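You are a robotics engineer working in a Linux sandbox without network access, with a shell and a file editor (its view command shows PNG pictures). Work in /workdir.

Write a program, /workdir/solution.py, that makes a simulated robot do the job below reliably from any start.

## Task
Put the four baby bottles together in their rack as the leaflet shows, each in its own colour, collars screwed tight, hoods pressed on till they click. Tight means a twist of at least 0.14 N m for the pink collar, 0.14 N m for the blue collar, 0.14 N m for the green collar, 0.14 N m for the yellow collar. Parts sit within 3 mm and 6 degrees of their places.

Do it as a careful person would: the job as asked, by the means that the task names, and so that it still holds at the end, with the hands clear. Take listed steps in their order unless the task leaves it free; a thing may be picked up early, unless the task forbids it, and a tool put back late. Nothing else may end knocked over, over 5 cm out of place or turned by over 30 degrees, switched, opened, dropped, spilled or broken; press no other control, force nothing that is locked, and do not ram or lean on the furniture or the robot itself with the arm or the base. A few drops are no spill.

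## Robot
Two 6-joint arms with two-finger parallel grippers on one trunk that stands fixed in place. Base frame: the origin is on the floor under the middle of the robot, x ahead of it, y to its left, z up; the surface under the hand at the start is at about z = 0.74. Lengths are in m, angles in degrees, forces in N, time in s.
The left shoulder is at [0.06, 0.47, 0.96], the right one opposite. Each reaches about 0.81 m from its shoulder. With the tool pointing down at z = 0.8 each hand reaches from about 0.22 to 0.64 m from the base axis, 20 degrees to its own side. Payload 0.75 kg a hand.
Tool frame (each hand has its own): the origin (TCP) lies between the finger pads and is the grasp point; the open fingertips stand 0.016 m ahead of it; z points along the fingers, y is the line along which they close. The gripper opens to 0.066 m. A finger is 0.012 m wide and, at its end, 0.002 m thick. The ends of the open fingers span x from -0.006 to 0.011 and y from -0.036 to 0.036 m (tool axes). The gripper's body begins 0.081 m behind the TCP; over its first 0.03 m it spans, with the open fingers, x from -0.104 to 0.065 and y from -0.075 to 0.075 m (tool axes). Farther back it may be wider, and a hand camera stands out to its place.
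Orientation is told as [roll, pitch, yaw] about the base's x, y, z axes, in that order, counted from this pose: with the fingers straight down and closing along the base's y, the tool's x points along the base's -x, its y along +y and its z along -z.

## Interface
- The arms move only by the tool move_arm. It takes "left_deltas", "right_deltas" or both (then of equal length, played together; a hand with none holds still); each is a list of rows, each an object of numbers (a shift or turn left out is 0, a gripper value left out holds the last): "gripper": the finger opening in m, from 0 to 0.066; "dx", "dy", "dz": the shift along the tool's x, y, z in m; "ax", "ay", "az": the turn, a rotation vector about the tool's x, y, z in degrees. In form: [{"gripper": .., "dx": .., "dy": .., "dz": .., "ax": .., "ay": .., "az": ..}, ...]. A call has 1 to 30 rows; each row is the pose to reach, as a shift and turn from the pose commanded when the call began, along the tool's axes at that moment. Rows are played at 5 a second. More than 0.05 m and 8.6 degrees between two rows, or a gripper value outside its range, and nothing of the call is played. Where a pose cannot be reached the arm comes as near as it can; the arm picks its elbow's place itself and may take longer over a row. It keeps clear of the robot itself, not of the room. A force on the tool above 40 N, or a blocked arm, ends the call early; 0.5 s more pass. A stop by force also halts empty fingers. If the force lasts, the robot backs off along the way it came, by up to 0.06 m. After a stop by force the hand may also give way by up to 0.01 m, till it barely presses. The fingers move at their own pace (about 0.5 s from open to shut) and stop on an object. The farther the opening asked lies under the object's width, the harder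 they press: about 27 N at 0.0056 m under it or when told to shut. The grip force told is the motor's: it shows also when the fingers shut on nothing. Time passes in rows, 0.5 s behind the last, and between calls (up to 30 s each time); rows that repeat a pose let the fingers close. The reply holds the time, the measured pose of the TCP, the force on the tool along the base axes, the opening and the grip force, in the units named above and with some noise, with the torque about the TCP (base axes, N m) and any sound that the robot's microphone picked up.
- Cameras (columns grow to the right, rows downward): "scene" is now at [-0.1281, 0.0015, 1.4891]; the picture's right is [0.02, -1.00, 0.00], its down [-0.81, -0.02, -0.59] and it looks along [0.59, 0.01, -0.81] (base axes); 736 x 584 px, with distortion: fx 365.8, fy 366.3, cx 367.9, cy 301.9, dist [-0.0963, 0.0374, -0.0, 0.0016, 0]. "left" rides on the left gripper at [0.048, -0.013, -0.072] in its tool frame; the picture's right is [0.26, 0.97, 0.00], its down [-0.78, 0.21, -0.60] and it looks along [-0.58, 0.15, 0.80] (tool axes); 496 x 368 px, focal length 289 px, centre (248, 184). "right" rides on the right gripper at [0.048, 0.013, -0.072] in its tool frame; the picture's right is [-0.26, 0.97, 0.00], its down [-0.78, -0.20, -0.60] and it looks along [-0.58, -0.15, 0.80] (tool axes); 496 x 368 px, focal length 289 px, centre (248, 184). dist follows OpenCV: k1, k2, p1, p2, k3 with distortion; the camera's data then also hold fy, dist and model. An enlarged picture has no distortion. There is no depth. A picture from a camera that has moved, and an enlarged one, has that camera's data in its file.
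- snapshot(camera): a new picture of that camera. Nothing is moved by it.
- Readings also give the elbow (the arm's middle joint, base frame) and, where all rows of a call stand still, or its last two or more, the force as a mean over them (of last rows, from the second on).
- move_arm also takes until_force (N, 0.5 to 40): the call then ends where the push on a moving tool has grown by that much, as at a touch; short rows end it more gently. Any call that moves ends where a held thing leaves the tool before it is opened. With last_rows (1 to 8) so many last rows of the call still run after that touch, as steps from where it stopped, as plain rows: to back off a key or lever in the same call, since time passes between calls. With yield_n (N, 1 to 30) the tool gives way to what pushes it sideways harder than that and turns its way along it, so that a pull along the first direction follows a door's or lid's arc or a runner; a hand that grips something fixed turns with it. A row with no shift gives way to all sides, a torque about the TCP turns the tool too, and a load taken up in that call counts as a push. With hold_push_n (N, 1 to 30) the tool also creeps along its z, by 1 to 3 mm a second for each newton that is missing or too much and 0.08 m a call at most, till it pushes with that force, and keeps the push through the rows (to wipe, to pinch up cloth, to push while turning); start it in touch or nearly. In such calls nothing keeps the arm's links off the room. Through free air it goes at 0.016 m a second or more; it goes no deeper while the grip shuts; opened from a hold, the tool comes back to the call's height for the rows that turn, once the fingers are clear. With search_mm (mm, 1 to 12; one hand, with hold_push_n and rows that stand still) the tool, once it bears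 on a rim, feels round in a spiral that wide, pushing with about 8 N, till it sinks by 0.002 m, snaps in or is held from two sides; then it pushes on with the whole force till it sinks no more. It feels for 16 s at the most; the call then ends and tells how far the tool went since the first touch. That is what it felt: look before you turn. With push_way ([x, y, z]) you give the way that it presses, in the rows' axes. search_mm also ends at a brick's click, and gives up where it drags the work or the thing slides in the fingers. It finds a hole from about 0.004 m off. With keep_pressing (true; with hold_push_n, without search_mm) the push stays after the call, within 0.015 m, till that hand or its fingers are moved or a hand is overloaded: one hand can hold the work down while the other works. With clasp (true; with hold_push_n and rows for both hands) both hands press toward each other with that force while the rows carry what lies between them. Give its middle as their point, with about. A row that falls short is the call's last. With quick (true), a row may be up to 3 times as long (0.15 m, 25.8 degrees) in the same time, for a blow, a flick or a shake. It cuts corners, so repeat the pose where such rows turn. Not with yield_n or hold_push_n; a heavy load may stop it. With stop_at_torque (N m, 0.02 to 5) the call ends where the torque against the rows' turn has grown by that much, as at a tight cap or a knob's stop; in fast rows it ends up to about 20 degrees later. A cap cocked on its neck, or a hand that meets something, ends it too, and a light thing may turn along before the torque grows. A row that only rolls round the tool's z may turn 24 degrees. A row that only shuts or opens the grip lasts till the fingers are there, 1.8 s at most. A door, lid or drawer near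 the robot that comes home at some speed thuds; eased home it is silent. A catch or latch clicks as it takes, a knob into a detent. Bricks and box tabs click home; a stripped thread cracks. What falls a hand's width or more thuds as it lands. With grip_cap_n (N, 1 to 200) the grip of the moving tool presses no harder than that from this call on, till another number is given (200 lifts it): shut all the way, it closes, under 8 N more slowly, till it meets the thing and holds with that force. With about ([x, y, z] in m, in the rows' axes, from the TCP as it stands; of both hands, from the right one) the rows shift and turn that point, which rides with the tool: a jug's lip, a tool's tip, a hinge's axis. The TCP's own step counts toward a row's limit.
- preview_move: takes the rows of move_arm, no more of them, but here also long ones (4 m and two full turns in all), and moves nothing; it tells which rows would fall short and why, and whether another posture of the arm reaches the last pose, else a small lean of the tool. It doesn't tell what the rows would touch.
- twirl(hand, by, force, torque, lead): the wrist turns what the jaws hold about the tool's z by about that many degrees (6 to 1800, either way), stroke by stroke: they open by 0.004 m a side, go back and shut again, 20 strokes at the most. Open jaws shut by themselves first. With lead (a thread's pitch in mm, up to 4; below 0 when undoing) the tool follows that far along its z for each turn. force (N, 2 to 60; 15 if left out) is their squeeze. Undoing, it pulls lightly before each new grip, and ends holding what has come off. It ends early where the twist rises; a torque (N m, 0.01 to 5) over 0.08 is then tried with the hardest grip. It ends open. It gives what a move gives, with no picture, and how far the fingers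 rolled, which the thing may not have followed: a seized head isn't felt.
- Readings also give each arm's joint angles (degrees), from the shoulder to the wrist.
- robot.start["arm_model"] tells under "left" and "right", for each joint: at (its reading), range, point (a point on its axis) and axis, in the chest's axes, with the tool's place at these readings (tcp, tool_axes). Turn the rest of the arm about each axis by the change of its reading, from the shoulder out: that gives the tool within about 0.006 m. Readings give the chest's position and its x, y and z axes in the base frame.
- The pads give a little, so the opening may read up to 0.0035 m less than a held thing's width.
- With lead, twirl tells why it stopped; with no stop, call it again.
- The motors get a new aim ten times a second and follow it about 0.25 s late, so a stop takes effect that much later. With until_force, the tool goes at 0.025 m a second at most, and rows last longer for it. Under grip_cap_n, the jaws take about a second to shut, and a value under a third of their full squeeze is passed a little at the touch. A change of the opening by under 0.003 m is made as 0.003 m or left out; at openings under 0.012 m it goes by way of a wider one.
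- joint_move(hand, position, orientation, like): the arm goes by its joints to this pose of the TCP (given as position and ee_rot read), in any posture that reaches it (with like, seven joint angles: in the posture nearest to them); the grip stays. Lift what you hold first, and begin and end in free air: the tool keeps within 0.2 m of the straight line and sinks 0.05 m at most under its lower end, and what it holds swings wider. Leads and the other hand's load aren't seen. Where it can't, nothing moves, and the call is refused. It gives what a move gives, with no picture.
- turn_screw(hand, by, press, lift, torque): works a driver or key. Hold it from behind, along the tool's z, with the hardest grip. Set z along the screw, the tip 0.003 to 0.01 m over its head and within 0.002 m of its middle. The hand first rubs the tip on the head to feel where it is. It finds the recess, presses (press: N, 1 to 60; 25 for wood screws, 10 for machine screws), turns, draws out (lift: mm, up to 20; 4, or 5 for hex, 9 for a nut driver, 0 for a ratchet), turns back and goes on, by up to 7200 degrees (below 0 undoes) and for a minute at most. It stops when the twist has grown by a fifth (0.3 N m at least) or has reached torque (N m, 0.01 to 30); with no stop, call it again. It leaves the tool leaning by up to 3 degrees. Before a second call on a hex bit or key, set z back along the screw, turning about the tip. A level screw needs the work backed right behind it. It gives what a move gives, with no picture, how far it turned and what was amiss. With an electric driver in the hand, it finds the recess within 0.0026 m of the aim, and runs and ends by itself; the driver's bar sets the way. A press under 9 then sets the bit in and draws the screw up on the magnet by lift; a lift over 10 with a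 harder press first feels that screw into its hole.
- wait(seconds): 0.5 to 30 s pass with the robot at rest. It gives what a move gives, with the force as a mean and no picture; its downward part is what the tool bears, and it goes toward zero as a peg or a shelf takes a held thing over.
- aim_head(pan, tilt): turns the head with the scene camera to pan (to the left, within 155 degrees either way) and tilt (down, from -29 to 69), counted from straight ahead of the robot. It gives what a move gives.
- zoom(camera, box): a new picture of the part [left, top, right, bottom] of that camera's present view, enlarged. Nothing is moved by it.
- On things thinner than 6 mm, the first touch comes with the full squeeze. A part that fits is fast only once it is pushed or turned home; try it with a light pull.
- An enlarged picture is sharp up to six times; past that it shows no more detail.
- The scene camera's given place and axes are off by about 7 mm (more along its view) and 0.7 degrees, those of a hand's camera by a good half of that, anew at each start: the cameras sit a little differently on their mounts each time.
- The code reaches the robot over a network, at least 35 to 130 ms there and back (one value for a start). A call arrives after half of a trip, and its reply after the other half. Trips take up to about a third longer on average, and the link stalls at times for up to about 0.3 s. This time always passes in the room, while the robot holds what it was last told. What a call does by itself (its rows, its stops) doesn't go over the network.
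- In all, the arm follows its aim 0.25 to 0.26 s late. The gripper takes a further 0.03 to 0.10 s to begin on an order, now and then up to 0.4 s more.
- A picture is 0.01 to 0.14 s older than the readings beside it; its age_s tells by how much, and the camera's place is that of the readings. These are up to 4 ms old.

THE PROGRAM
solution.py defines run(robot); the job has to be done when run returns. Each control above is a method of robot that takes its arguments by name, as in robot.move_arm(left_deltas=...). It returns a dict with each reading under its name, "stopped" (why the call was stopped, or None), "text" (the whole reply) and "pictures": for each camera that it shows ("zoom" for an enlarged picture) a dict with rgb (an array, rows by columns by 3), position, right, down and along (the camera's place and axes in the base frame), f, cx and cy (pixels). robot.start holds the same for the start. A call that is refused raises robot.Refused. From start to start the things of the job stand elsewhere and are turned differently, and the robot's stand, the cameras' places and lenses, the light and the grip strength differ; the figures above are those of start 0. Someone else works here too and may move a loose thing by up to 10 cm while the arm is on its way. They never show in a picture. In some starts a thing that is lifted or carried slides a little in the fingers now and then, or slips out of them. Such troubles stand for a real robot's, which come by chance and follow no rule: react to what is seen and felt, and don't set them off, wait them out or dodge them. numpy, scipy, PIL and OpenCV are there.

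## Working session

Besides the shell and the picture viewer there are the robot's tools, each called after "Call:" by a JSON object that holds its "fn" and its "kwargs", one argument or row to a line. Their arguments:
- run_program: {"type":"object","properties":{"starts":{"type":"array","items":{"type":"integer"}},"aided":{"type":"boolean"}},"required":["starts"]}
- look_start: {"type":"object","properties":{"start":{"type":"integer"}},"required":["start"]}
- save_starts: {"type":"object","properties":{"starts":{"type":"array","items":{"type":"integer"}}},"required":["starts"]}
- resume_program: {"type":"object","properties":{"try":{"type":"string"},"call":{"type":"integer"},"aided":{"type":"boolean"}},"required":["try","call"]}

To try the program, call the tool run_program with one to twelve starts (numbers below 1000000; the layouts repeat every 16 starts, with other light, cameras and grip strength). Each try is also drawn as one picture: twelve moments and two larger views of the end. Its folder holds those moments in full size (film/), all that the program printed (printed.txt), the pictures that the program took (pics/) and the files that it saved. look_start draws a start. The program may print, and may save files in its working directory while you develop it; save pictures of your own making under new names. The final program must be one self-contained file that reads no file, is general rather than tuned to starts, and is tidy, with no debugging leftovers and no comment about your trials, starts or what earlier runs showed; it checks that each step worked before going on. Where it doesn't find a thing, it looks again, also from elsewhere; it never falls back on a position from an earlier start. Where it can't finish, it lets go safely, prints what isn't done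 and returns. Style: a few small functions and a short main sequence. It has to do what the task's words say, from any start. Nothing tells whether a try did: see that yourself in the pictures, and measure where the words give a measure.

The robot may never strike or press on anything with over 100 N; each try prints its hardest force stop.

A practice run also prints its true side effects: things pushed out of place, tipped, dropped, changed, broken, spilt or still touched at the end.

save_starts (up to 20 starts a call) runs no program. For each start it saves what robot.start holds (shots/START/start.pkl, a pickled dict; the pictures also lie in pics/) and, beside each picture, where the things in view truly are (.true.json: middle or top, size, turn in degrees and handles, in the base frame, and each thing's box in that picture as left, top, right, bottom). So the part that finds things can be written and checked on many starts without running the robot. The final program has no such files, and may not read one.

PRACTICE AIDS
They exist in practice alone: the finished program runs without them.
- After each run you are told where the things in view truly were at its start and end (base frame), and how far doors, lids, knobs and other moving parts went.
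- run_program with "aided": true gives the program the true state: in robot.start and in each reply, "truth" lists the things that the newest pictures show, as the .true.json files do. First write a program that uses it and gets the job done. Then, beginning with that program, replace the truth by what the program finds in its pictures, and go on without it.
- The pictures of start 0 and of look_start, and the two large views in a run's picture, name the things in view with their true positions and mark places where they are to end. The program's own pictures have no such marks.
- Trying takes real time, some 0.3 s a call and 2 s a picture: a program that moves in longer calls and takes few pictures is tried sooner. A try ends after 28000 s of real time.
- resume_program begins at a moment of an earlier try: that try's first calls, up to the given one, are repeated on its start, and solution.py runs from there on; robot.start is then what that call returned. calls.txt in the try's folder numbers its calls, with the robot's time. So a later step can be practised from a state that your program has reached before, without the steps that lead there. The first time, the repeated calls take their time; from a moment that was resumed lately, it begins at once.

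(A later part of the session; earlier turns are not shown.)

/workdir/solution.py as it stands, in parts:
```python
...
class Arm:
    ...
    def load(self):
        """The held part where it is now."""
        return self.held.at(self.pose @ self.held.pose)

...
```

View /workdir/v/a.png

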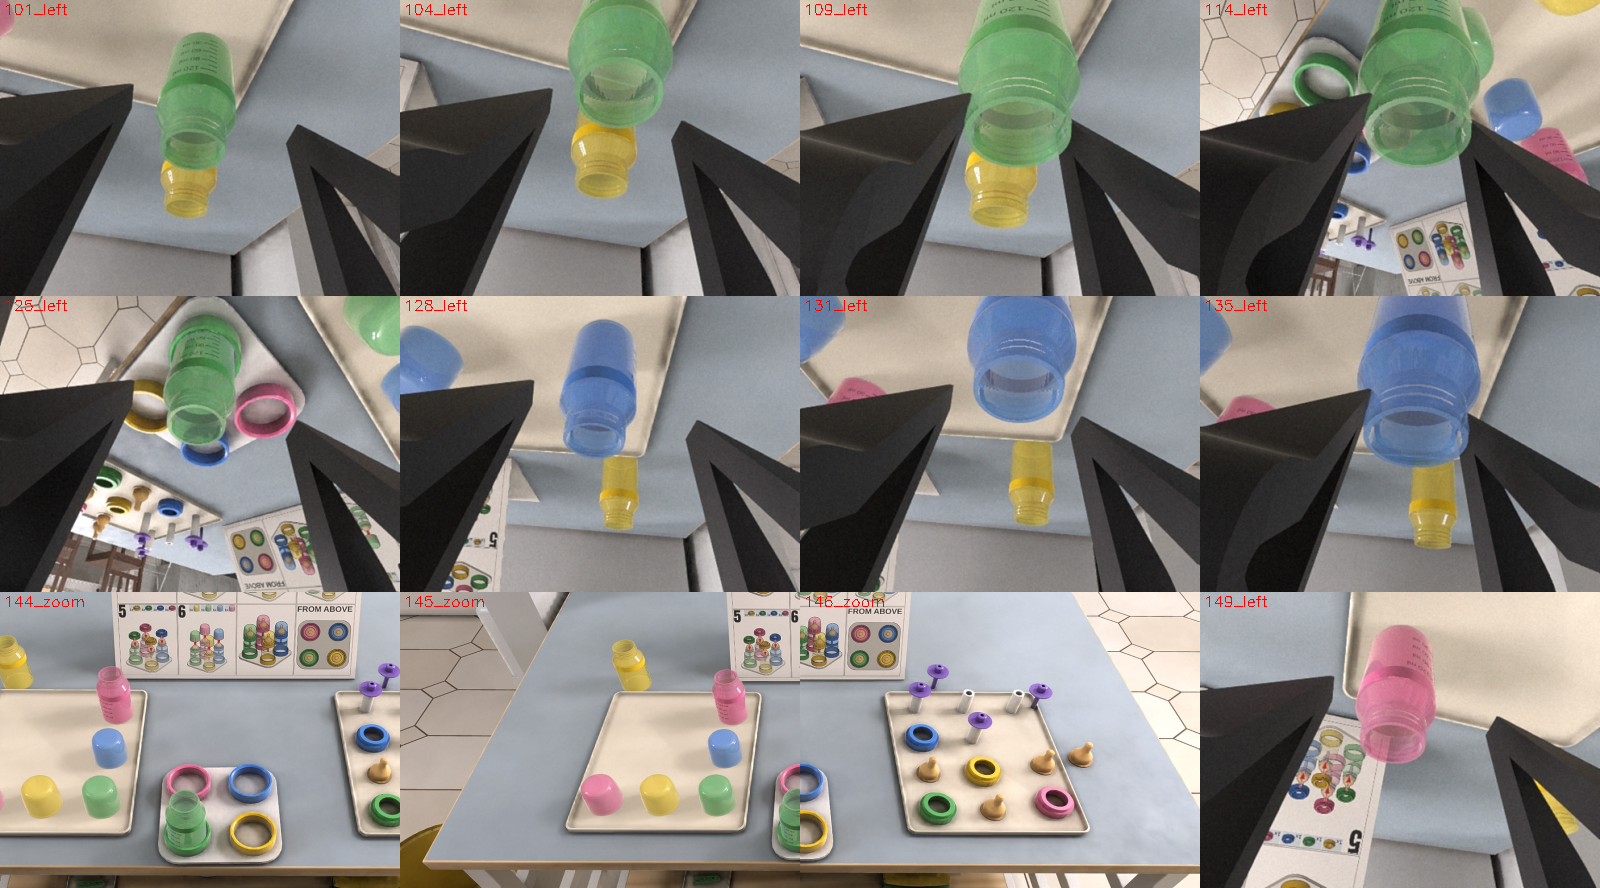

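```bash
cd /workdir && cat src/f_plan* && cat src/d_arm*
```

```text
# ---------------------------------------------------------------- choosing grasps and ways

PAD = np.array([0.0025, 0, 0.010])
TIP_CORNERS = FINGER[2:4]
SPINS = [Pose([0, 0, 0], turn(UP * angle)) for angle in range(0, 360, 15)]
PLAY = 0.007  # of each open finger beside what it is to grip
Grip = namedtuple('Grip', 'width height force')
FROM_ABOVE = dict(bottle=Grip(0.0376, 0.084, 12), vent=Grip(0.0144, 0.0475, 9), teat=Grip(0.0296, 0.006, 6),
                  collar=Grip(0.0528, 0.003, 16), hood=Grip(0.05, 0.022, 9))  # height: of the fingertips
OVER_RIM = dict(teat=[Grip(0.0296, 0.008, 6)], collar=[Grip(0.0528, 0.008, 16)])
BY_NECK = Grip(0.0376, 0.089, 20)  # a last resort
FROM_ANY_SIDE = dict(bottle=[(Grip(0.051, 0.04, 12), 70, 120), (BY_NECK, 70, 120)],
                     teat=[(Grip(0.0366, 0.001, 7), 70, 130)],
                     vent=[(Grip(0.0076, 0.018, 12), 70, 130), (Grip(0.037, 0.044, 9), 30, 180)],
                     collar=[(Grip(0.0528, 0.006, 16), 80, 180)], hood=[(Grip(0.052, 0.01, 9), 70, 180)])  # of the pads
MOST_TILT = 50  # a part that is held more aslant than this has to be passed to the other hand
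Plan = namedtuple('Plan', 'cost arm part grip grasp')


def tool_on(height, tilt, tips=True):
    """The tool's pose in a part's axes: leaning off the axis by tilt, the fingertips or the pads at a height."""
    R = turn([0, -tilt, 0]) @ DOWNWARD
    return Pose(UP * (height - tips * ((TIP_CORNERS - PAD) @ R[2]).min()) - R @ PAD, R)


def all_round(frame, tool):
    return [frame @ spin @ tool for spin in SPINS]


def opening_for(width):
    return min(width + 2 * PLAY, OPEN)


def gripper_points(arm, width, play=0.):
    """Points on the fingers (the tips first), the body and the camera, in the tool's axes. The fingers take up the
    room from this width outward by their play."""
    fingers = [(PAD[0] + i * (0.007 + 0.24 * s), side * (width / 2 + j * (play + 0.002 + 0.33 * s)), 0.016 - s)
               for s in (0, 0.008, 0.016, 0.025, 0.035, 0.05, 0.065, 0.08) for i in (-1, 0, 1) for j in (0, 1) for side in (-1, 1)]
    body = list(itertools.product(np.linspace(-0.104, 0.065, 9), np.linspace(-0.075, 0.075, 8), [-0.081]))
    wrist = list(itertools.product((-0.06, 0, 0.06), (-0.06, 0, 0.06), (-0.13, -0.2)))
    camera = arm.mount.out(np.array(list(itertools.product((-0.02, 0, 0.02), (-0.02, 0, 0.02), (0, -0.03)))))
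    return np.vstack([fingers, body, wrist, camera])


def columns_of(things):
    return np.vstack([[[9, 9, 0, TABLE]]] + [thing.columns() for thing in things])


def clearance(points, columns):
    aside = np.linalg.norm(points[:, None, :2] - columns[:, :2], axis=2) - columns[:, 2]
    return np.maximum(aside, points[:, 2:] - columns[:, 3]).min()


def pose_costs(arm, poses, width, things, wall=np.inf, lift=0.05):
    """How poor each pose is: stretched, twisted, or near to things, the table or whatever stands behind a wall."""
    R, p = np.array([pose.R for pose in poses]), np.array([pose.p for pose in poses])
    way = p + R @ WRIST - arm.shoulder
    stretch = np.maximum(np.linalg.norm(way, axis=1), np.linalg.norm(way + UP * lift, axis=1))
    twist = np.degrees(np.arccos(np.clip((R[:, :2, 1] * unit(way[:, 1::-1] * [-1, 1])).sum(1), -1, 1)))
    costs = np.where(stretch < REACH, np.maximum(stretch - 0.57, 0) * 200 + twist * 0.03, np.inf)
    columns = columns_of(t for t in things if norm((t.middle - p.mean(0))[:2]) < 0.26)
    local = gripper_points(arm, width, PLAY)
    for i in np.flatnonzero(costs < np.inf):
        points = poses[i].out(local)
        room = min(clearance(points, columns), points[48:, 2].min() - FLOOR - 0.008,
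                   (wall + 0.2 * (points[:, 2] - TABLE) - points[:, 0]).min(), 4 * (points[:, 2].min() - FLOOR) + 0.008)
        costs[i] += max(0.014 - room, 0) * 800 + 40 * (room < 0.001)
    return costs


def cheapest(arm, poses, costs):
    """The cheapest of the poses that the arm can take, with its cost."""
    for i in np.argsort(costs)[:30]:
        if costs[i] < np.inf and arm.posture(poses[i]) is not None:
            return costs[i], poses[i]
    return np.inf, None


def carried_points(arm):
    points = gripper_points(arm, arm.width)
    if arm.held:
        r, z = arm.held.shape.skin.T
        points = np.vstack([points] + [arm.held.pose.out(spin.out(np.c_[r, 0 * r, z])) for spin in SPINS[::3]])
    return points


def travel(arm, goal, things, opening=None):
    """Goes up, across above all things, and down to the goal."""
    top, points, goal = columns_of(things)[:, 3].max(), carried_points(arm), arm.within_reach(goal)
    up, over = (arm.within_reach(pose.shifted(UP * max(top + 0.025 - pose.out(points)[:, 2].min(), 0))) for pose in (arm.pose, goal))
    arm.parked = False
    if norm(goal.p - arm.pose.p) < 0.045 and arm.sweep(arm.pose, goal) < 30:
        return arm.glide(goal, grip=opening)
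    if up.p[2] > arm.pose.p[2] + 0.005:
        arm.glide(up)
    arm.glide(over, goal, grip=opening, anew=True)


def viewpoint(arm, pose, part):
    """The pose, drawn back till the part lies well inside the hand camera's picture."""
    for _ in range(25):
        _, down, along = (pose @ arm.eye()).into(part.bulk)
        if down - part.shape.radius > -0.42 * along or pose.p[0] < 0.27:
            break
        pose = pose.shifted(unit(pose.R[:, 0] * [1, 1, 0]) * 0.01)
    return arm.within_reach(pose)


def park(arm, things):
    if not arm.parked:
        travel(arm, arm.facing(np.array([0.3, np.sign(arm.shoulder[1]) * 0.55, 1.04])), things)
    arm.parked = True
# ---------------------------------------------------------------- the arms

class Trouble(Exception):
    """A step did not work."""


JOINTS = [0, 1, 3, 4, 5, 6]
OPEN = 0.066
WRIST = np.array([0, 0, -0.2])
REACH = 0.598
FINGER = np.array([[19, 15, -24], [9.2, 2, 16], [9.2, 0, 16], [-4.2, 0, 16], [-13.5, 3, -24]]) / 1000  # its outline at the tip


class Arm:
    """One arm. Poses are those of the real tool: the readings put right by the arm's calibration."""
    SPREAD = np.r_[2, 2, 2, 3, 3, 2, [3] * 3, [0.3] * 3, [4] * 3, 0.4, 0.4]  # of the errors: joints, camera, shoulder
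    STIFFNESS = np.array([4, 4, 4, 2, 2, 2])

    def __init__(self, rig, side):
        self.rig, self.side = rig, side
        start = rig.robot.start
        model, chest = start['arm_model'][side], np.array(start['chest position'])
        self.axes, self.pivots = unit(np.array(model['axis'])[JOINTS]), np.array(model['point'])[JOINTS] + chest
        self.zero, self.limits = np.array(model['at'])[JOINTS], np.array(model['range'])[JOINTS] + [4, -4]
        self.tool = Pose(model['tcp'] + chest, Rotation.from_matrix(np.array(model['tool_axes']).T).as_matrix())
        self.mount = self.tool.inv() @ told_pose(start['pictures'][side])
        self.shoulder, self.gains = self.pivots[1], white_balance(start['pictures'][side])
        self.errors = np.zeros(17)
        self.q, self.aim, self.strain, self.push = self.zero.copy(), self.zero.copy(), np.zeros(6), 0
        self.held, self.held_width, self.mishaps, self.parked = None, 0., 0, False
        self.seen = None  # the last picture of the held part, and the part as it was then

    def chain(self, q):
        """The tool's pose at these joint angles, and its Jacobian (mm and degrees per degree)."""
        R, t, axes, pivots = np.eye(3), np.zeros(3), [], []
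        for axis, pivot, Q in zip(self.axes, self.pivots, turn(self.axes * (q - self.zero)[:, None])):
            axes.append(R @ axis)
            pivots.append(R @ pivot + t)
            R, t = R @ Q, t + R @ (pivot - Q @ pivot)
        pose = Pose(t, R) @ self.tool
        return pose, np.c_[np.radians(np.cross(axes, pose.p - pivots)) * 1000, axes].T

    def real(self, q, errors=None):
        """As chain, with the errors of the joints and of the shoulder's place."""
        errors = self.errors if errors is None else errors
        pose, J = self.chain(q + errors[:6])
        return pose.turned(turn([*errors[15:], 0]), self.shoulder).shifted(errors[12:15] / 1000), J

    def eye(self, errors=None):
        """The hand camera's pose on the tool."""
        errors = self.errors if errors is None else errors
        return Pose(self.mount.p + errors[6:9] / 1000, turn(errors[9:12]) @ self.mount.R)

    def solve(self, goal, q, model=None):
        """Joint angles near q for the goal, and by how many mm or degrees they miss it."""
        for _ in range(25):
            pose, J = (model or self.real)(q)
            miss = np.r_[(goal.p - pose.p) * 1000, turn_of(goal.R @ pose.R.T)]
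            if abs(miss).max() < 0.01:
                break
            step = np.linalg.solve(J.T @ J + 1e-4 * np.eye(6), J.T @ miss)
            q = q + step * min(1, 15 / abs(step).max())
        return q, abs(miss).max()

    def bent(self, goal):
        """Joint angles for the goal with the elbow up and the wrist bent, and by how much they miss it."""
        q = np.array([self.zero[0], 25, 70, 0, 70, 0.])
        q[0] += self.axes[0, 2] * wrap(heading(goal.out(WRIST) - self.shoulder) - heading(self.chain(q)[0].p - self.shoulder))
        pose, J = self.chain(q)
        q[5] = heading(swing(goal.axis, pose.axis) @ goal.R[:, 0] @ pose.R) * (J[3:, 5] @ pose.axis)
        q, miss = self.solve(goal, q)
        q[5] = wrap(q[5])
        return q, miss

    def posture(self, goal):
        """As bent, if the arm can take these angles; else None."""
        q, miss = self.bent(goal)
        fits = miss < 1 and q[4] > 10 and abs(q[3]) < 125 and (q == np.clip(q, *self.limits.T)).all()
        return q if fits else None

    def sweep(self, start, goal):
        """The most that a joint turns between two poses; inf if the arm cannot take them."""
        first, last = self.posture(start), self.posture(goal)
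        return np.inf if first is None or last is None else abs(last - first).max()

    def stretch(self, pose):
        return norm(pose.out(WRIST) - self.shoulder)

    def within_reach(self, pose):
        """The pose, drawn toward the shoulder as far as it takes to reach it."""
        way = pose.out(WRIST) - self.shoulder
        spare = np.sqrt(max(REACH ** 2 - way[2] ** 2, 0)) - norm(way[:2])
        return pose.shifted(unit(way * [1, 1, 0]) * min(spare, 0))

    def angles(self, told, q):
        """Joint angles that fit a told pose of the tool better than the rounded readings q do."""
        pose, J = self.chain(q)
        miss, w = np.r_[(told.p - pose.p) * 1000, turn_of(told.R @ pose.R.T)], np.array([1, 1, 1, 2, 2, 2])
        return q + np.linalg.solve((J.T * w ** 2) @ J + np.eye(6), J.T @ (miss * w ** 2))

    def read(self, reply):
        R = Rotation.from_euler('xyz', reply[self.side + '_ee_rot'], degrees=True).as_matrix() @ DOWNWARD
        self.q = self.angles(Pose(reply[self.side + '_position'], R), np.array(reply[self.side + '_joint angles'])[JOINTS])
        self.width, self.force = reply[self.side + '_grip_width'], np.array(reply[self.side + '_force'])
        self.twist = self.pose.R[2] @ R.T @ reply[self.side + '_torque']  # about the true upright

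    @property
    def pose(self):
        return self.real(self.q)[0]

    @property
    def load(self):
        """The held part where it is now."""
        return self.held.at(self.pose @ self.held.pose)

    def facing(self, point, tilt=0., yaw=0., roll=0.):
        """A pose at the point, the fingers leaning away from the shoulder by tilt."""
        R = turn(UP * (heading(point - self.shoulder) + yaw)) @ turn([0, -tilt, 0]) @ turn(UP * roll) @ DOWNWARD
        return Pose(point, R)

    def play(self, q):
        """How far each joint's aim has to lie off it to move it backward and forward against friction and weight."""
        lever = -self.chain(q)[1][2, 1]
        return (np.array([-0.16, -1.15 - 0.165 * lever, -0.9, -0.15, -0.18, -0.18]),
                np.array([0.19, 0.35 - 0.062 * lever, 0.05, 0.15, 0.2, 0.18]))

    def line(self, goals, step, anew):
        """Joint angles along straight lines through the goals. Anew: in the posture that suits the last goal."""
        path = [self.q]
        for goal in goals:
            first = path[-1]
            start = self.real(first)[0]
            angle = norm(turn_of(goal.R @ start.R.T))
            last, miss = self.solve(goal, self.bent(goals[-1] if anew else goal)[0] if anew or angle > 21 else first)
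            if miss > 3:
                raise Trouble('a pose is out of reach')
            count = int(max(norm(goal.p - start.p) / step, abs(last - first).max() / 7, angle / 7)) + 1
            for share in np.arange(1, count + 1) / count:
                q = first + share * (last - first)
                path.append(self.solve(self.within_reach(Pose(start.p + share * (goal.p - start.p), self.real(q)[0].R)), q)[0])
        return np.clip(path, *self.limits.T)

    def follow(self, path, push=0., grip=None, **options):
        """Plays a path of joint angles. Each aim leads its joint by the joint's play and by what it takes
        to push downward with this force, which is eased in."""
        aims, reached, way = [], path[0] + self.strain, np.zeros(6)
        loaded = self.push or push
        while len(aims) < len(path) - 1 or self.push < push:
            q = path[min(len(aims) + 1, len(path) - 1)]
            self.push = min(self.push + np.interp(self.push, [12, 21], [3, 1]), push)
            self.strain = -self.push * np.degrees(self.chain(q)[1][2]) / 1000 / self.STIFFNESS
            moves = abs(q + self.strain - reached) > [0.03, 0.03, 0.04, 0.1, 0.1, 0.3]
            way, reached = np.where(moves, np.sign(q + self.strain - reached), way), np.where(moves, q + self.strain, reached)
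            back, forth = self.play(q)
            lead = (back + forth) / 2 + way * (forth - back) / 2
            aims.append(reached + lead)
        reply = self.play_aims(aims, grip, **options)
        if reply['stopped'] or push > 20 and self.force[2] < 4:  # the robot has dropped its aim
            self.aim, self.strain, self.push = self.q.copy(), np.zeros(6), 0
        elif not loaded:
            slack = self.aim - self.q
            self.aim += np.where(way, 0.5 * (lead - slack), np.clip(slack, back - 0.1, forth + 0.1) - slack)
        if self.held and self.width < 0.5 * self.held_width:
            part, self.held = self.held, None
            raise Trouble(f'the {part} slipped out')
        return reply

    def play_aims(self, aims, grip, **options):
        dense = [self.aim]
        for aim in aims:
            a, b = self.chain(dense[-1])[0], self.chain(aim)[0]
            count = int(max(norm(b.p - a.p) / 0.047, norm(turn_of(b.R @ a.R.T)) / 8.2)) + 1
            dense += list(np.linspace(dense[-1], aim, count + 1)[1:])
        for first in range(1, len(dense), 30):
            rows, origin = [], self.chain(self.aim)[0].inv()
            for aim in dense[first:first + 30]:
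                step = origin @ self.chain(aim)[0]
                rows.append(dict(zip(('dx', 'dy', 'dz', 'ax', 'ay', 'az'), map(float, np.r_[step.p, turn_of(step.R)]))))
            if grip is not None:
                rows = [dict(row, gripper=float(grip)) for row in rows]
            reply = self.rig.call('move_arm', **{self.side + '_deltas': rows}, **options)
            self.aim = aim.copy()
            if reply['stopped']:
                break
        return reply

    def move(self, *goals, step=0.035, anew=False, **options):
        return self.follow(self.line(goals, step, anew), **options)

    def glide(self, *goals, **options):
        """A move that should touch nothing."""
        if self.move(*goals, **options)['stopped']:
            raise Trouble(f'the {self.side} arm was stopped on its way')

    def settle(self, goal, within=0.001, tries=5, point=np.zeros(3)):
        """Corrects until a point on the tool is this near to where the goal has it."""
        for _ in range(tries):
            if norm(self.pose.out(point) - goal.out(point)) < within:
                break
            self.glide(goal)

    def grip(self, width, **options):
        return self.rig.call('move_arm', **{self.side + '_deltas': [{'gripper': float(width)}]}, **options)

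    def relax(self):
        """Ends any push, and puts each joint's aim in the middle of its play so that the hand keeps still."""
        self.strain = np.zeros(6)
        self.follow([self.q, self.q])

    def shut(self, force, width=0):
        self.relax()
        self.grip(width, grip_cap_n=force)

    def look(self):
        """A picture by the hand camera, with the fingers masked."""
        picture = self.rig.robot.snapshot(camera=self.side)['pictures'][self.side]
        self.q = self.angles(told_pose(picture) @ self.mount.inv(), self.q)
        self.view = view = View(picture, self.pose @ self.eye(), self.gains, self)
        view.q = self.q
        for side in (-1, 1):
            corners = view.pixel(self.pose.out((FINGER + [0, self.width / 2, 0]) * [1, side, 1]))
            corners[[0, -1]] += 8 * (corners[[0, -1]] - corners[[1, -2]])
            cv2.fillPoly(view.clear, [corners.astype(np.int32)], 0)
        return view


class Rig:
    def __init__(self, robot):
        self.robot = robot
        self.left, self.right = self.arms = Arm(self, 'left'), Arm(self, 'right')
        self.head = robot.start['pictures']['scene']
        self.errors, self.gains, self.clicked = np.zeros(6), white_balance(self.head), False
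        self.hear(robot.start)

    def hear(self, reply):
        self.last = reply
        self.clicked |= any(line.startswith('heard') and ('snap' in line or 'click' in line) for line in reply['text'].split('\n'))
        for arm in self.arms:
            arm.read(reply)
        return reply

    def call(self, control, **arguments):
        return self.hear(getattr(self.robot, control)(**arguments))

    def other(self, arm):
        return self.right if arm is self.left else self.left

    def eye(self, errors=None):
        errors = self.errors if errors is None else errors
        return told_pose(self.head) @ Pose(errors[:3] / 1000, turn(errors[3:]))

    def look(self, point, size):
        """An enlarged picture by the head's camera, of this size in m around the point."""
        lens, q = self.head, self.eye().into(point)
        flat, whole = q[:2] / q[2], np.array(lens['rgb'].shape[1::-1])
        flat *= 1 + np.polyval([*lens.get('dist', [0, 0])[1::-1], 0], flat @ flat)
        half = whole / 2 * np.clip(size / q[2] * lens['f'] / whole[1], 1 / 6, 1)
        centre = np.clip(flat * lens['f'] + [lens['cx'], lens['cy']], half, whole - half)
        box = [int(round(v)) for v in (*(centre - half), *(centre + half))]
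        return View(self.robot.zoom(camera='scene', box=box)['pictures']['zoom'], self.eye(), self.gains)
```

```bash
cd /workdir && cat src/g_bench*; cat dbg.py src/dbg.py 2>/dev/null; cat build.sh
```

```text
# ---------------------------------------------------------------- what stands where

class Bench:
    """The loose parts, the vent holders, the trays' rims, and for each colour the stack that has grown on its ring."""

    def __init__(self, rig):
        self.rig, self.loose, self.holders, self.rims, self.stacks = rig, [], [], [], {}
        self.edge, self.askew, self.done, self.surveyed = 0.2, [], set(), 0  # surveyed: the stacks' height by then
        self.missed, self.decoys = [], []  # finds that a closer look did not bear out, once and twice
        self.failed, self.vacant = [], []  # grasps that did not work; spots that parts were taken from

    def carrier(self):
        return next((arm for arm in self.rig.arms if arm.held), None)

    def find(self, kind, colours):
        """The loose parts of this kind that fit one of these stacks; those that sit askew on a stack come first."""
        return [part for part in self.askew or self.loose if part.kind == kind and part.colour in (kind, *colours)]

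    def replace(self, part, found):
        self.loose, self.askew = ([found if other is part else other for other in parts if found or other is not part]
                                  for parts in (self.loose, self.askew))

    def things(self, *but):
        return [t for t in self.loose + self.holders + sum(self.stacks.values(), []) if not any(t is b for b in but)]

    def rims_near(self, point):
        return [post for post in self.rims if norm((post.pose.p - point)[:2]) < 0.07]

    @property
    def span(self):
        return self.edge, self.edge + 0.42

    @property
    def rack(self):
        """The pose of the rack's middle, at the rings' foot."""
        feet = np.array([stack[0].pose.p for stack in self.stacks.values()])
        spokes = (feet - feet.mean(0)) @ [1, 1j, 0]
        return Pose(feet.mean(0), turn(UP * np.angle(-(spokes ** 4).sum(), deg=True) / 4))

    def place_rack(self, pose):
        rack = self.rack
        for colour, stack in self.stacks.items():
            foot = pose.out(np.sign(rack.into(stack[0].pose.p)) * [0.045, 0.045, 0])
            self.stacks[colour] = [part.shifted(foot - stack[0].pose.p) for part in stack]

    def wall(self, part):
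        """The x behind which the leaflet may stand."""
        return max(self.edge + 0.35, part.middle[0] + 0.035)

    def go(self, arm, goal, opening=None):
        park(self.rig.other(arm), self.things())
        travel(arm, goal, self.things(), opening)

    def overview(self):
        for arm in self.rig.arms:
            park(arm, self.things())
        return [self.rig.look(np.array([0.48, y, 0.77]), 0.48) for y in (0.03, 0.36, -0.35)]

    def find_rack(self):
        for _ in range(3):
            view = self.overview()[0]
            rings = find_parts([view], ALL_PARTS[:4], [], (0.25, 0.75))
            if len(rings) == 4 and all(abs(norm(r.middle - np.mean([r.middle for r in rings], 0)) - 0.0636) < 0.008 for r in rings):
                self.stacks = {ring.colour: [ring] for ring in rings}
                return view
        raise Trouble('the rack is not to be seen')

    def follow_rack(self, view):
        """Finds the stacks again if they no longer stand where they stood."""
        parts = sum(self.stacks.values(), [])
        if len(parts) == 4:
            self.find_rack()
        elif seek(view, parts, 0.004)[1] < 0.5:
            shift = seek(view, parts, 0.11)[0]
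            for colour, stack in self.stacks.items():
                stack = [part.shifted(shift) for part in stack]
                shift_more = seek(view, stack, 0.02)[0]
                self.stacks[colour] = [part.shifted(shift_more) for part in stack]
            self.askew = []
        self.place_rack(self.rack)

    def refine_rack(self, view, others=()):
        """Puts the rack's place right from a picture: by little, unless it has clearly moved.
        Gives how many of its parts show."""
        self.place_rack(self.rack.shifted(UP * (RING_FOOT - self.rack.p[2])))
        rack, marks = self.rack, [part for stack in self.stacks.values() for part in stack[:-1][:1] + stack[-1:]]
        found, J, r = sightings(view, marks, 0.014, [*self.things(*marks), *others]), [], []
        for i, place, weight in found:
            turns = np.c_[np.cross(UP, marks[i].middle - rack.p), np.cross(marks[i].middle - view.pose.p, np.eye(3))]
            J.append(weight @ view.pose.R.T @ np.c_[np.eye(3), np.radians(turns) * 1000])
            r.append(weight @ (view.pose.into(marks[i].middle) - place) * 1000)
        wobble = [0.25 if view.arm else 0.02] * 3  # of the camera
        for spread in ([8, 8, 0.6, 4], [1.3, 1.3, 0.6, 0.8]):
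            step = robust_step(np.vstack([np.diag(1 / np.array(spread + wobble)), *J]), np.concatenate([np.zeros(7), *r]))
            if norm(step[:4]) > (7 if view.arm else 0):
                break
        self.place_rack(rack.turned(turn(UP * step[3]), rack.p).shifted(step[:3] / 1000))
        note('refine', None, None, ''.join(marks[i].kind[0] for i, _, _ in found), step)
        return len(found)

    def check_stacks(self, view):
        """Takes parts off the books that no longer show on their stacks."""
        def shows(part):
            return seek(view, [part], 0.008, self.things(part))[1] > 0.55

        doubtful = [stack for stack in self.stacks.values() if len(stack) > 1 and not shows(stack[-1])]
        for stack in doubtful if len(doubtful) < 3 else []:
            while len(stack) > 1 and not shows(stack[-1]):
                note('gone', None, stack[-1])
                self.done.discard(str(stack.pop()))

    def survey(self):
        views, wanted = self.overview(), list(ALL_PARTS)
        self.follow_rack(views[0])
        self.refine_rack(views[0])
        if not self.askew:
            self.check_stacks(views[0])
        known = sum(self.stacks.values(), self.askew)
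        for part in known + [arm.held for arm in self.rig.arms if arm.held]:
            wanted.remove((part.kind, part.colour))
        self.loose = find_parts(views, wanted, known + self.decoys, self.span) + self.askew
        self.holders = [holder for view in views[::2] for holder in find_holders(view, self.span)]
        self.rims = [post for view, y in zip(views[1:], (0.3, -0.3)) for post in tray_rim(view, (self.edge + 0.2, y))]
        self.surveyed = min(map(len, self.stacks.values()))
        note('survey', views, self.things(), len(self.loose), 'of', len(wanted), len(self.holders))
        return views


def sightings(view, marks, radius, hiders=()):
    """Where the marks' middles lie in the camera's axes: (index, place, weight matrix) for each clear one."""
    shown = [mark for mark in marks if view.shows(view.pixel(mark.middle), 0)]
    shift = seek(view, shown, radius, hiders)[0] if shown else np.zeros(3)
    marks, found = [mark.shifted(shift) for mark in marks], []
    for index, mark in enumerate(marks):
        if view.shows(view.pixel(mark.middle), 5):
            others = [*hiders, *(m for m in marks if m is not mark)]
            shift, score = seek(view, [mark], 0.002 + radius / 4, others)
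            part, share, noise = fit([view], mark.shifted(shift), [10, 10, 10, 0.01, 0.01], others)
            if score > 0.45 and share > 0.55:
                noise = 4 * noise + dict(bottle=1.5, hood=0.8).get(part.kind, 0.3) ** 2 * np.eye(3)
                found.append((index, view.pose.into(part.middle), np.linalg.cholesky(np.linalg.inv(noise)).T @ view.pose.R))
    return found


def fingertips(arm, views):
    """The upper corners of the open fingers: where they are on the tool, and where its camera shows them."""
    lens, grey, found = views[0].seen_from(arm.eye()), np.sort([view.rgb.max(2) for view in views], 0)[-2].astype(np.uint8), []
    for side in (-1, 1):
        corner = TIP_CORNERS[0] + [0, side * OPEN / 2, 0]
        pixel, *along_edges = lens.pixel(corner + np.array([[0, 0, 0], [-0.01, 0, 0], [0.002, side * 0.004, -0.01]]))
        left, top = (pixel - 35).astype(int)
        dark = cv2.threshold(grey[top:top + 70, left:left + 70], 0, 1, cv2.THRESH_BINARY_INV + cv2.THRESH_OTSU)[1]
        _, labels, boxes, _ = cv2.connectedComponentsWithStats(dark)
        points = np.argwhere(labels == 1 + boxes[1:, 4].argmax())[:, ::-1] + [left, top]
        found.append((corner, points[np.argsort(points @ unit(pixel - along_edges).sum(0))[-2:]].mean(0)))
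    return lens, *map(np.array, zip(*found))


def adjust(rig, marks, seen, tips):
    """Finds the errors of the arms and the head, and the marks' places, that explain all sightings."""
    guess = np.r_[rig.left.errors, rig.right.errors, rig.errors, np.ravel([mark.middle * 1000 for mark in marks])]
    spread = np.r_[Arm.SPREAD, Arm.SPREAD, 5, 5, 12, 0.5, 0.5, 0.5]
    levels = 1000 * np.array([stances(mark.kind, True)[0][1] for mark in marks])
    leeway = np.array([0.5 if mark.kind == 'ring' else 2 for mark in marks])

    def misses(x):
        errors, middles = {rig.left: x[:17], rig.right: x[17:34]}, x[40:].reshape(-1, 3)
        out = [x[:40] / spread, (middles[:, 2] - levels) / leeway, (x[40:] - guess[40:]) / 30]
        for view, found in seen:
            arm = view.arm
            eye = arm.real(view.q, errors[arm])[0] @ arm.eye(errors[arm]) if arm else rig.eye(x[34:40])
            out += [weight @ (eye.into(middles[i] / 1000) - place) * 1000 for i, place, weight in found]
        for arm, (lens, corners, pixels) in tips.items():
            out += list((lens.seen_from(arm.eye(errors[arm])).pixel(corners) - pixels) / 0.7)
        return np.concatenate(out)

    x = guess
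    for _ in range(3):
        r = misses(x)
        x = x + robust_step(np.array([misses(x + 0.01 * e) - r for e in np.eye(len(x))]).T / 0.01, r)
    rig.left.errors, rig.right.errors, rig.errors = x[:17], x[17:34], x[34:40]
    note('adjust', None, None, [len(f) for _, f in seen], np.percentile(abs(misses(x)[40 + 4 * len(marks):]), [50, 90, 100]), x[34:40], misses(x)[-8:] * 0.7)
    return [mark.shifted(middle / 1000 - mark.middle) for mark, middle in zip(marks, x[40:].reshape(-1, 3))]


def calibrate(bench):
    """Looks at the parts from many poses, to learn how far the arms' and cameras' readings are off."""
    rig, views = bench.rig, bench.survey()
    rings = [stack[0] for stack in bench.stacks.values()]
    marks = rings + [part for part in bench.loose if part.kind != 'vent' and part.pose.lean < 1]
    seen = [(view, sightings(view, marks, 0.003)) for view in views]
    rack, tips = bench.rack.p, {}
    for arm in rig.arms:
        own = np.mean([mark.middle for mark in marks if (mark.middle[1] - rack[1]) * arm.shoulder[1] > 0], 0)
        for count, (point, reach, z, tilt, roll) in enumerate((
                (rack, 0.52, 0.95, 0, 0), (rack, 0.58, 0.9, 15, 0), (rack, 0.54, 0.91, 0, 80), (rack, 0.54, 0.91, 0, -80),
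                (own, 0.5, 0.94, 0, -90), (own, 0.42, 0.94, 0, 0), (own, 0.5, 0.94, 0, 90), (own, 0.44, 0.93, 25, 0))):
            way = (point - arm.shoulder) * [1, 1, 0]
            point = arm.shoulder * [1, 1, 0] + unit(way) * min(norm(way), reach) + UP * z
            bench.go(arm, arm.facing(np.minimum(point, [bench.edge + 0.26, 9, 9]), tilt, roll=roll), OPEN)
            view = arm.look()
            seen.append((view, sightings(view, marks, 0.06 if count < 2 else 0.03)))
            note('cal', view, marks, len(seen[-1][1]))
            if count == 7:
                tips[arm] = fingertips(arm, [view for view, _ in seen[-8:]])
            if count in (0, 1, 3, 7):
                marks = adjust(rig, marks, seen, tips)
        if sum(len(found) > 0 for view, found in seen if view.arm is arm) < 5:
            raise Trouble(f'the {arm.side} hand\'s camera makes out too few parts')


def look_round(bench):
    """Finds the rack, the table's edge and the parts, before and after the calibration."""
    rig = bench.rig
    rig.call('aim_head', pan=0, tilt=48)
    rig.head = rig.robot.snapshot(camera='scene')['pictures']['scene']
    for step in (calibrate, Bench.survey):
        view = bench.find_rack()
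        middles = np.array([stack[0].middle for stack in bench.stacks.values()])
        bench.edge = table_edge(view, (middles[:, 0].min() - 0.055, middles[:, 1].mean()))
        step(bench)
    bench.edge = max(bench.edge, min(part.middle[0] for part in bench.loose) - 0.1)


# ---- debug tail
import pickle, os, time, traceback
np.set_printoptions(precision=2, suppress=True, linewidth=200)
SHOTS, DBG = [], dict(calls=0, truth=[], states={})
LOG = open('log.txt', 'w', buffering=1)
def print(*a): LOG.write(' '.join(map(str, a)) + '\n')
def plain(p): return p and (p.kind, p.colour, p.pose.p, p.pose.R, p.squash)
def unplain(t): return t and Part(t[0], t[1], Pose(t[2], t[3]), *t[4:])
def fmt(x):
    if isinstance(x, np.ndarray): return '[' + ' '.join(f'{v:.3f}' if abs(x).max() < 1.3 else f'{v:.1f}' for v in x.ravel()) + ']'
    return f'{x:.4g}' if isinstance(x, float) else str(x)
def note(tag, view, part, *info):
    rig = DBG['rig']; parts = part if isinstance(part, list) else [part] if part else []
    extra = ''
    if view is not None and len(parts) == 1:
        T = [t for t in DBG['truth'] if parts[0].kind.replace('ring', 'rack') in t['name'] and norm(np.array(t['centre']) - parts[0].middle) < .03]
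        T.sort(key=lambda t: norm(np.array(t['centre']) - parts[0].middle))
        if T: extra = f" | T d={fmt((parts[0].middle - T[0]['centre']) * 1000 + 1e-9)} tilt {T[0]['tilt']}"
    for v in view if isinstance(view, list) else [view] if view is not None else []:
        SHOTS.append(dict(tag=tag, jpg=cv2.imencode('.jpg', v.rgb.clip(0, 255).astype(np.uint8), [cv2.IMWRITE_JPEG_QUALITY, 94, cv2.IMWRITE_JPEG_SAMPLING_FACTOR, cv2.IMWRITE_JPEG_SAMPLING_FACTOR_444])[1], f=v.f, cx=v.centre[0] + .5, cy=v.centre[1] + .5, p=v.pose.p, R=v.pose.R,
                          side=v.arm and v.arm.side, q=getattr(v, 'q', None), tool=v.arm and (v.arm.pose.p, v.arm.pose.R), width=v.arm and v.arm.width, parts=[plain(p) for p in parts], truth=DBG['truth']))
    print(f"{rig.last['time_s']:.0f}s c{DBG['calls']}", f'#{len(SHOTS) - 1}' if view is not None else '', tag, parts[0] if len(parts) == 1 else '', *map(fmt, info), extra)
class Proxy:
    def __init__(self, robot): self.real, self.start, self.Refused = robot, robot.start, robot.Refused
    def __getattr__(self, name):
        def call(**kw):
            DBG['calls'] += 1
            arm = 'rig' in DBG and name == 'move_arm' and next((a for a in DBG['rig'].arms if a.held and a.side + '_deltas' in kw), None)
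            drop = False
            if arm: DBG['aim0'] = arm.aim.copy()
            if arm and arm.held.kind in OPT.get('drop', ()) and DBG.setdefault('dropped', []).count(str(arm.held)) < (3 if arm.held.kind in TINTS else 1) and DBG['calls'] > DBG.get('lastdrop', 0) + OPT.get('gap', 0):
                rows = kw[arm.side + '_deltas']; h = DBG.setdefault('h', np.random.uniform(.05, .1))
                zs = [arm.load.pose.p[2] - FLOOR + arm.pose.R[2] @ [row.get(k, 0) for k in ('dx', 'dy', 'dz')] for row in rows]
                if max(zs) > h and held_from_above(arm):
                    k = int(np.argmax(np.array(zs) > h)); drop = True
                    kw[arm.side + '_deltas'] = rows[:k + 1] + [dict(rows[k], ax=rows[k]['ax'] + ax * f, ay=rows[k]['ay'] + ay * f, **g) for ax, ay in [np.random.uniform(-5.5, 5.5, 2)] for f, g in ((1, {}), (2, {}), (3, {}), (3, {}), (3, dict(gripper=min(arm.width + .012, OPEN))), (3, {}))]
                    DBG['dropped'].append(str(arm.held)); DBG['lastdrop'] = DBG['calls']; del DBG['h']; print('DROP', arm.held, round(zs[k], 3))
            r = getattr(self.real, name)(**kw)
            if drop:
                DBG['rig'].hear(r); arm.held, arm.aim = None, arm.q.copy(); DBG['calls'] += 1
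                arm.aim = arm.solve(arm.chain(DBG['aim0'])[0] @ Pose([kw[arm.side + '_deltas'][-1][k] for k in ('dx', 'dy', 'dz')], turn(np.array([kw[arm.side + '_deltas'][-1][k] for k in ('ax', 'ay', 'az')]))), arm.q, arm.chain)[0]
                DBG['calls'] -= 1
                raise Trouble('dropped')
            if r.get('pictures') and 'truth' in r: DBG['truth'] = r['truth']
            heard = [l for l in r['text'].split('\n') if l.startswith('heard')]
            if heard or r.get('stopped'): print('   !', name, heard, r.get('stopped'))
            for l in r['text'].split('\n'):
                key = ''.join(c for c in l[:30] if c.isalpha())[:14]
                if key not in DBG.setdefault('keys', set()):
                    DBG['keys'].add(key)
                    if DBG['calls'] > 16: print('   ?', l[:200])
            return r
        return call
def save_state(bench, tag):
    rig = bench.rig
    DBG['states'][DBG['calls']] = dict(tag=tag, errors=rig.errors, head=rig.head if not DBG['states'] else None,
        arms=[dict(errors=a.errors, aim=a.aim.copy(), strain=a.strain, held=plain(a.held), held_width=a.held_width, parked=a.parked, push=a.push, mishaps=a.mishaps) for a in rig.arms],
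        loose=[plain(p) for p in bench.loose], holders=[plain(p) for p in bench.holders], askew=[plain(p) for p in bench.askew],
        stacks={c: [plain(p) for p in s] for c, s in bench.stacks.items()}, edge=bench.edge, done=set(bench.done), vacant=list(bench.vacant), failed=[(f.p, f.R) for f in bench.failed], missed=[plain(p) for p in bench.missed], decoys=[plain(p) for p in bench.decoys], surveyed=bench.surveyed, rims=np.array([p.pose.p for p in bench.rims]), clicked=rig.clicked)
    print(f"== {tag} t={rig.last['time_s']:.0f} call {DBG['calls']} cpu {time.process_time():.0f} mem {__import__('resource').getrusage(0).ru_maxrss // 1024}")
def load_state(bench, D, call):
    S, rig = D['states'][call], bench.rig
    rig.errors, rig.head = S['errors'], D['head']
    for a, s in zip(rig.arms, S['arms']): a.__dict__.update(s); a.held = unplain(s['held'])
    bench.loose, bench.holders, bench.askew = ([unplain(p) for p in S[k]] for k in ('loose', 'holders', 'askew'))
    bench.stacks = {c: [unplain(p) for p in s] for c, s in S['stacks'].items()}; bench.edge, bench.done = S['edge'], S['done']
    bench.vacant, bench.failed, bench.surveyed, rig.clicked = S['vacant'], [Pose(*f) for f in S['failed']], S['surveyed'], S['clicked']; DBG['calls'] = call
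    bench.rims = [Part('post', None, Pose(p)) for p in S.get('rims', [])]; bench.surveyed *= 'rims' in S
    bench.missed, bench.decoys = ([unplain(p) for p in S[k]] for k in ('missed', 'decoys'))
_run, _next_move, _draw_rack, _look_round, _Bench, _Rig = run, next_move, draw_rack, look_round, Bench, Rig
class Halt(Exception): pass
def next_move(bench):
    kind = (ORDER + ('end',))[min(map(len, bench.stacks.values()))]
    save_state(bench, kind)
    if OPT.get('until') == kind or OPT.get('moves', 1e9) <= 0: raise Halt()
    more = _next_move(bench)
    if more and 'moves' in OPT: OPT['moves'] -= 1
    return more
def draw_rack(bench):
    if 'resume' in OPT and DBG['D']['states'][OPT['resume'][1]]['tag'] != 'rack': return
    save_state(bench, 'rack'); return _draw_rack(bench)
def look_round(bench):
    if 'resume' not in OPT: return _look_round(bench)
    load_state(bench, DBG['D'], OPT['resume'][1]); bench.rig.call('wait', seconds=.5)
def Rig(robot):
    rig = _Rig.__new__(_Rig); DBG['rig'] = rig; rig.__init__(robot); return rig
def run(robot):
    proxy = Proxy(robot); np.random.seed(int(abs(robot.start['left_force'][0] * 1e3 + robot.start['right_position'][0] * 1e5)))
    if np.random.rand() < OPT.get('neck', 0): del FROM_ANY_SIDE['bottle'][0]; print('NECK ONLY')
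    if 'resume' in OPT:
        DBG['D'] = pickle.load(open(f"/workdir/runs/{OPT['resume'][0]}/data.pkl", 'rb')); proxy.start = DBG['D']['start']
    try: _run(proxy)
    except Halt: pass
    except Exception: print(traceback.format_exc()); __import__('sys').stdout.write('CRASH\n')
    finally: pickle.dump(dict(shots=SHOTS, states=DBG['states'], start=proxy.start, head=DBG['rig'].head), open('data.pkl', 'wb'))
#!/bin/bash
# build.sh "dict(...)" : src + debug tail with OPT (until=kind, moves=n, resume=(run,call)); build.sh : final (note lines stripped)
if [ -z "$1" ]; then cat src/*.py | grep -v '^ *note(' > solution.py; else (cat src/*.py dbg.py; echo "OPT = $1") > solution.py; fi; python3 -m py_compile solution.py
```

```bash
cd /workdir && cat > t80.py <<'E'
import sys,glob,os,json,cv2,numpy as np
racks={240:(.355,.068),241:(.407,.002),242:(.355,0),243:(.351,-.006),244:(.357,.012),245:(.452,.003),250:(.408,-.033),251:(.455,.014),
246:(.354,.002),248:(.355,.014),249:(.355,-.03),252:(.456,.003),253:(.361,.016),254:(.399,.002),255:(.407,.003)}
rows=[]
for s in map(int,sys.argv[1].split(',')):
    d=glob.glob(f'runs/03[45]_start{s}')[0]
    fs=sorted(glob.glob(d+'/pics/*_zoom.png'),key=lambda f:int(os.path.basename(f).split('_')[0]))[::3][-7:]
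    ims=[]
    for f in fs:
        j=json.load(open(f[:-4]+'.json')); im=cv2.imread(f)
        v=np.array([*racks[s],.83])-j['position']; q=np.array([v@np.array(j[k]) for k in('right','down','along')])
        c=q[:2]/q[2]*j['f']+[j['cx'],j['cy']]; h=.095/q[2]*j['f']
        ims.append(cv2.resize(cv2.getRectSubPix(im,(int(2*h),int(2*h)),tuple(map(float,c))),(190,190),interpolation=cv2.INTER_CUBIC))
    row=np.hstack(ims); cv2.putText(row,str(s),(2,14),0,.5,(0,0,255),1); rows.append(row)
cv2.imwrite(sys.argv[2],np.vstack(rows))
E
python3 t80.py 246,248,249,252,253,254,255 v/a.png; python3 t80.py 240,241,242,243,244,245,250,251 v/b.png; cmp solution.py solution_034.py && echo same; python3 -m pyflakes solution.py 2>&1 | head; grep -n -B3 '^# -----' solution.py | head -80; grep -n -i "trial\|start [0-9]\|debug\|TODO\|run 0" solution.py; awk 'length>140' solution.py | wc -l; head -30 solution.py
```

```text
same
python3.13: No module named pyflakes
15-COLOURS = ('pink', 'blue', 'green', 'yellow')
16-
17-
18:# ---------------------------------------------------------------- geometry
--
200-        return points[free], normals[free]
201-
202-
203:# ---------------------------------------------------------------- pictures
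--
414-    return part, min(1., (abs(misses(x)) < 2.5).sum() / max(expected, 30)), np.linalg.inv(information)[:3, :3]
415-
416-
417:# ---------------------------------------------------------------- the arms
--
676-        return View(self.robot.zoom(camera='scene', box=box)['pictures']['zoom'], self.eye(), self.gains)
677-
678-
679:# ---------------------------------------------------------------- finding the parts
--
804-    return [Part('post', None, Pose([x, y, TABLE])) for x, y, _ in np.vstack(np.linspace(corners, np.roll(corners, 1, 0), 60)) if score > 60]
805-
806-
807:# ---------------------------------------------------------------- choosing grasps and ways
--
918-    arm.parked = True
919-
920-
921:# ---------------------------------------------------------------- what stands where
--
1137-    bench.edge = max(bench.edge, min(part.middle[0] for part in bench.loose) - 0.1)
1138-
1139-
1140:# ---------------------------------------------------------------- picking up
--
1394-    return taker
1395-
1396-
1397:# ---------------------------------------------------------------- putting in place
--
1560-    return well and most > 0.4
1561-
1562-
1563:# ---------------------------------------------------------------- drawing the rack within reach
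--
1607-        bench.survey()
1608-
1609-
1610:# ---------------------------------------------------------------- screwing and pressing
--
1759-    bench.done.add(str(hood))
1760-
1761-
1762:# ---------------------------------------------------------------- the job
4
"""Puts four baby bottles together in their rack: bottles, vent tubes, teats, collars, hoods."""
import copy
import itertools
from collections import namedtuple
from functools import partial

import cv2
import numpy as np
from scipy.spatial import ConvexHull, cKDTree
from scipy.spatial.transform import Rotation

TABLE = 0.74
UP = np.array([0., 0., 1.])
DOWNWARD = np.diag([-1., 1., -1.])
COLOURS = ('pink', 'blue', 'green', 'yellow')


# ---------------------------------------------------------------- geometry

def turn(vector):
    return Rotation.from_rotvec(vector, degrees=True).as_matrix()


def turn_of(matrix):
    return Rotation.from_matrix(matrix).as_rotvec(degrees=True)


def unit(v):
    return v / np.linalg.norm(v, axis=-1, keepdims=True)
```

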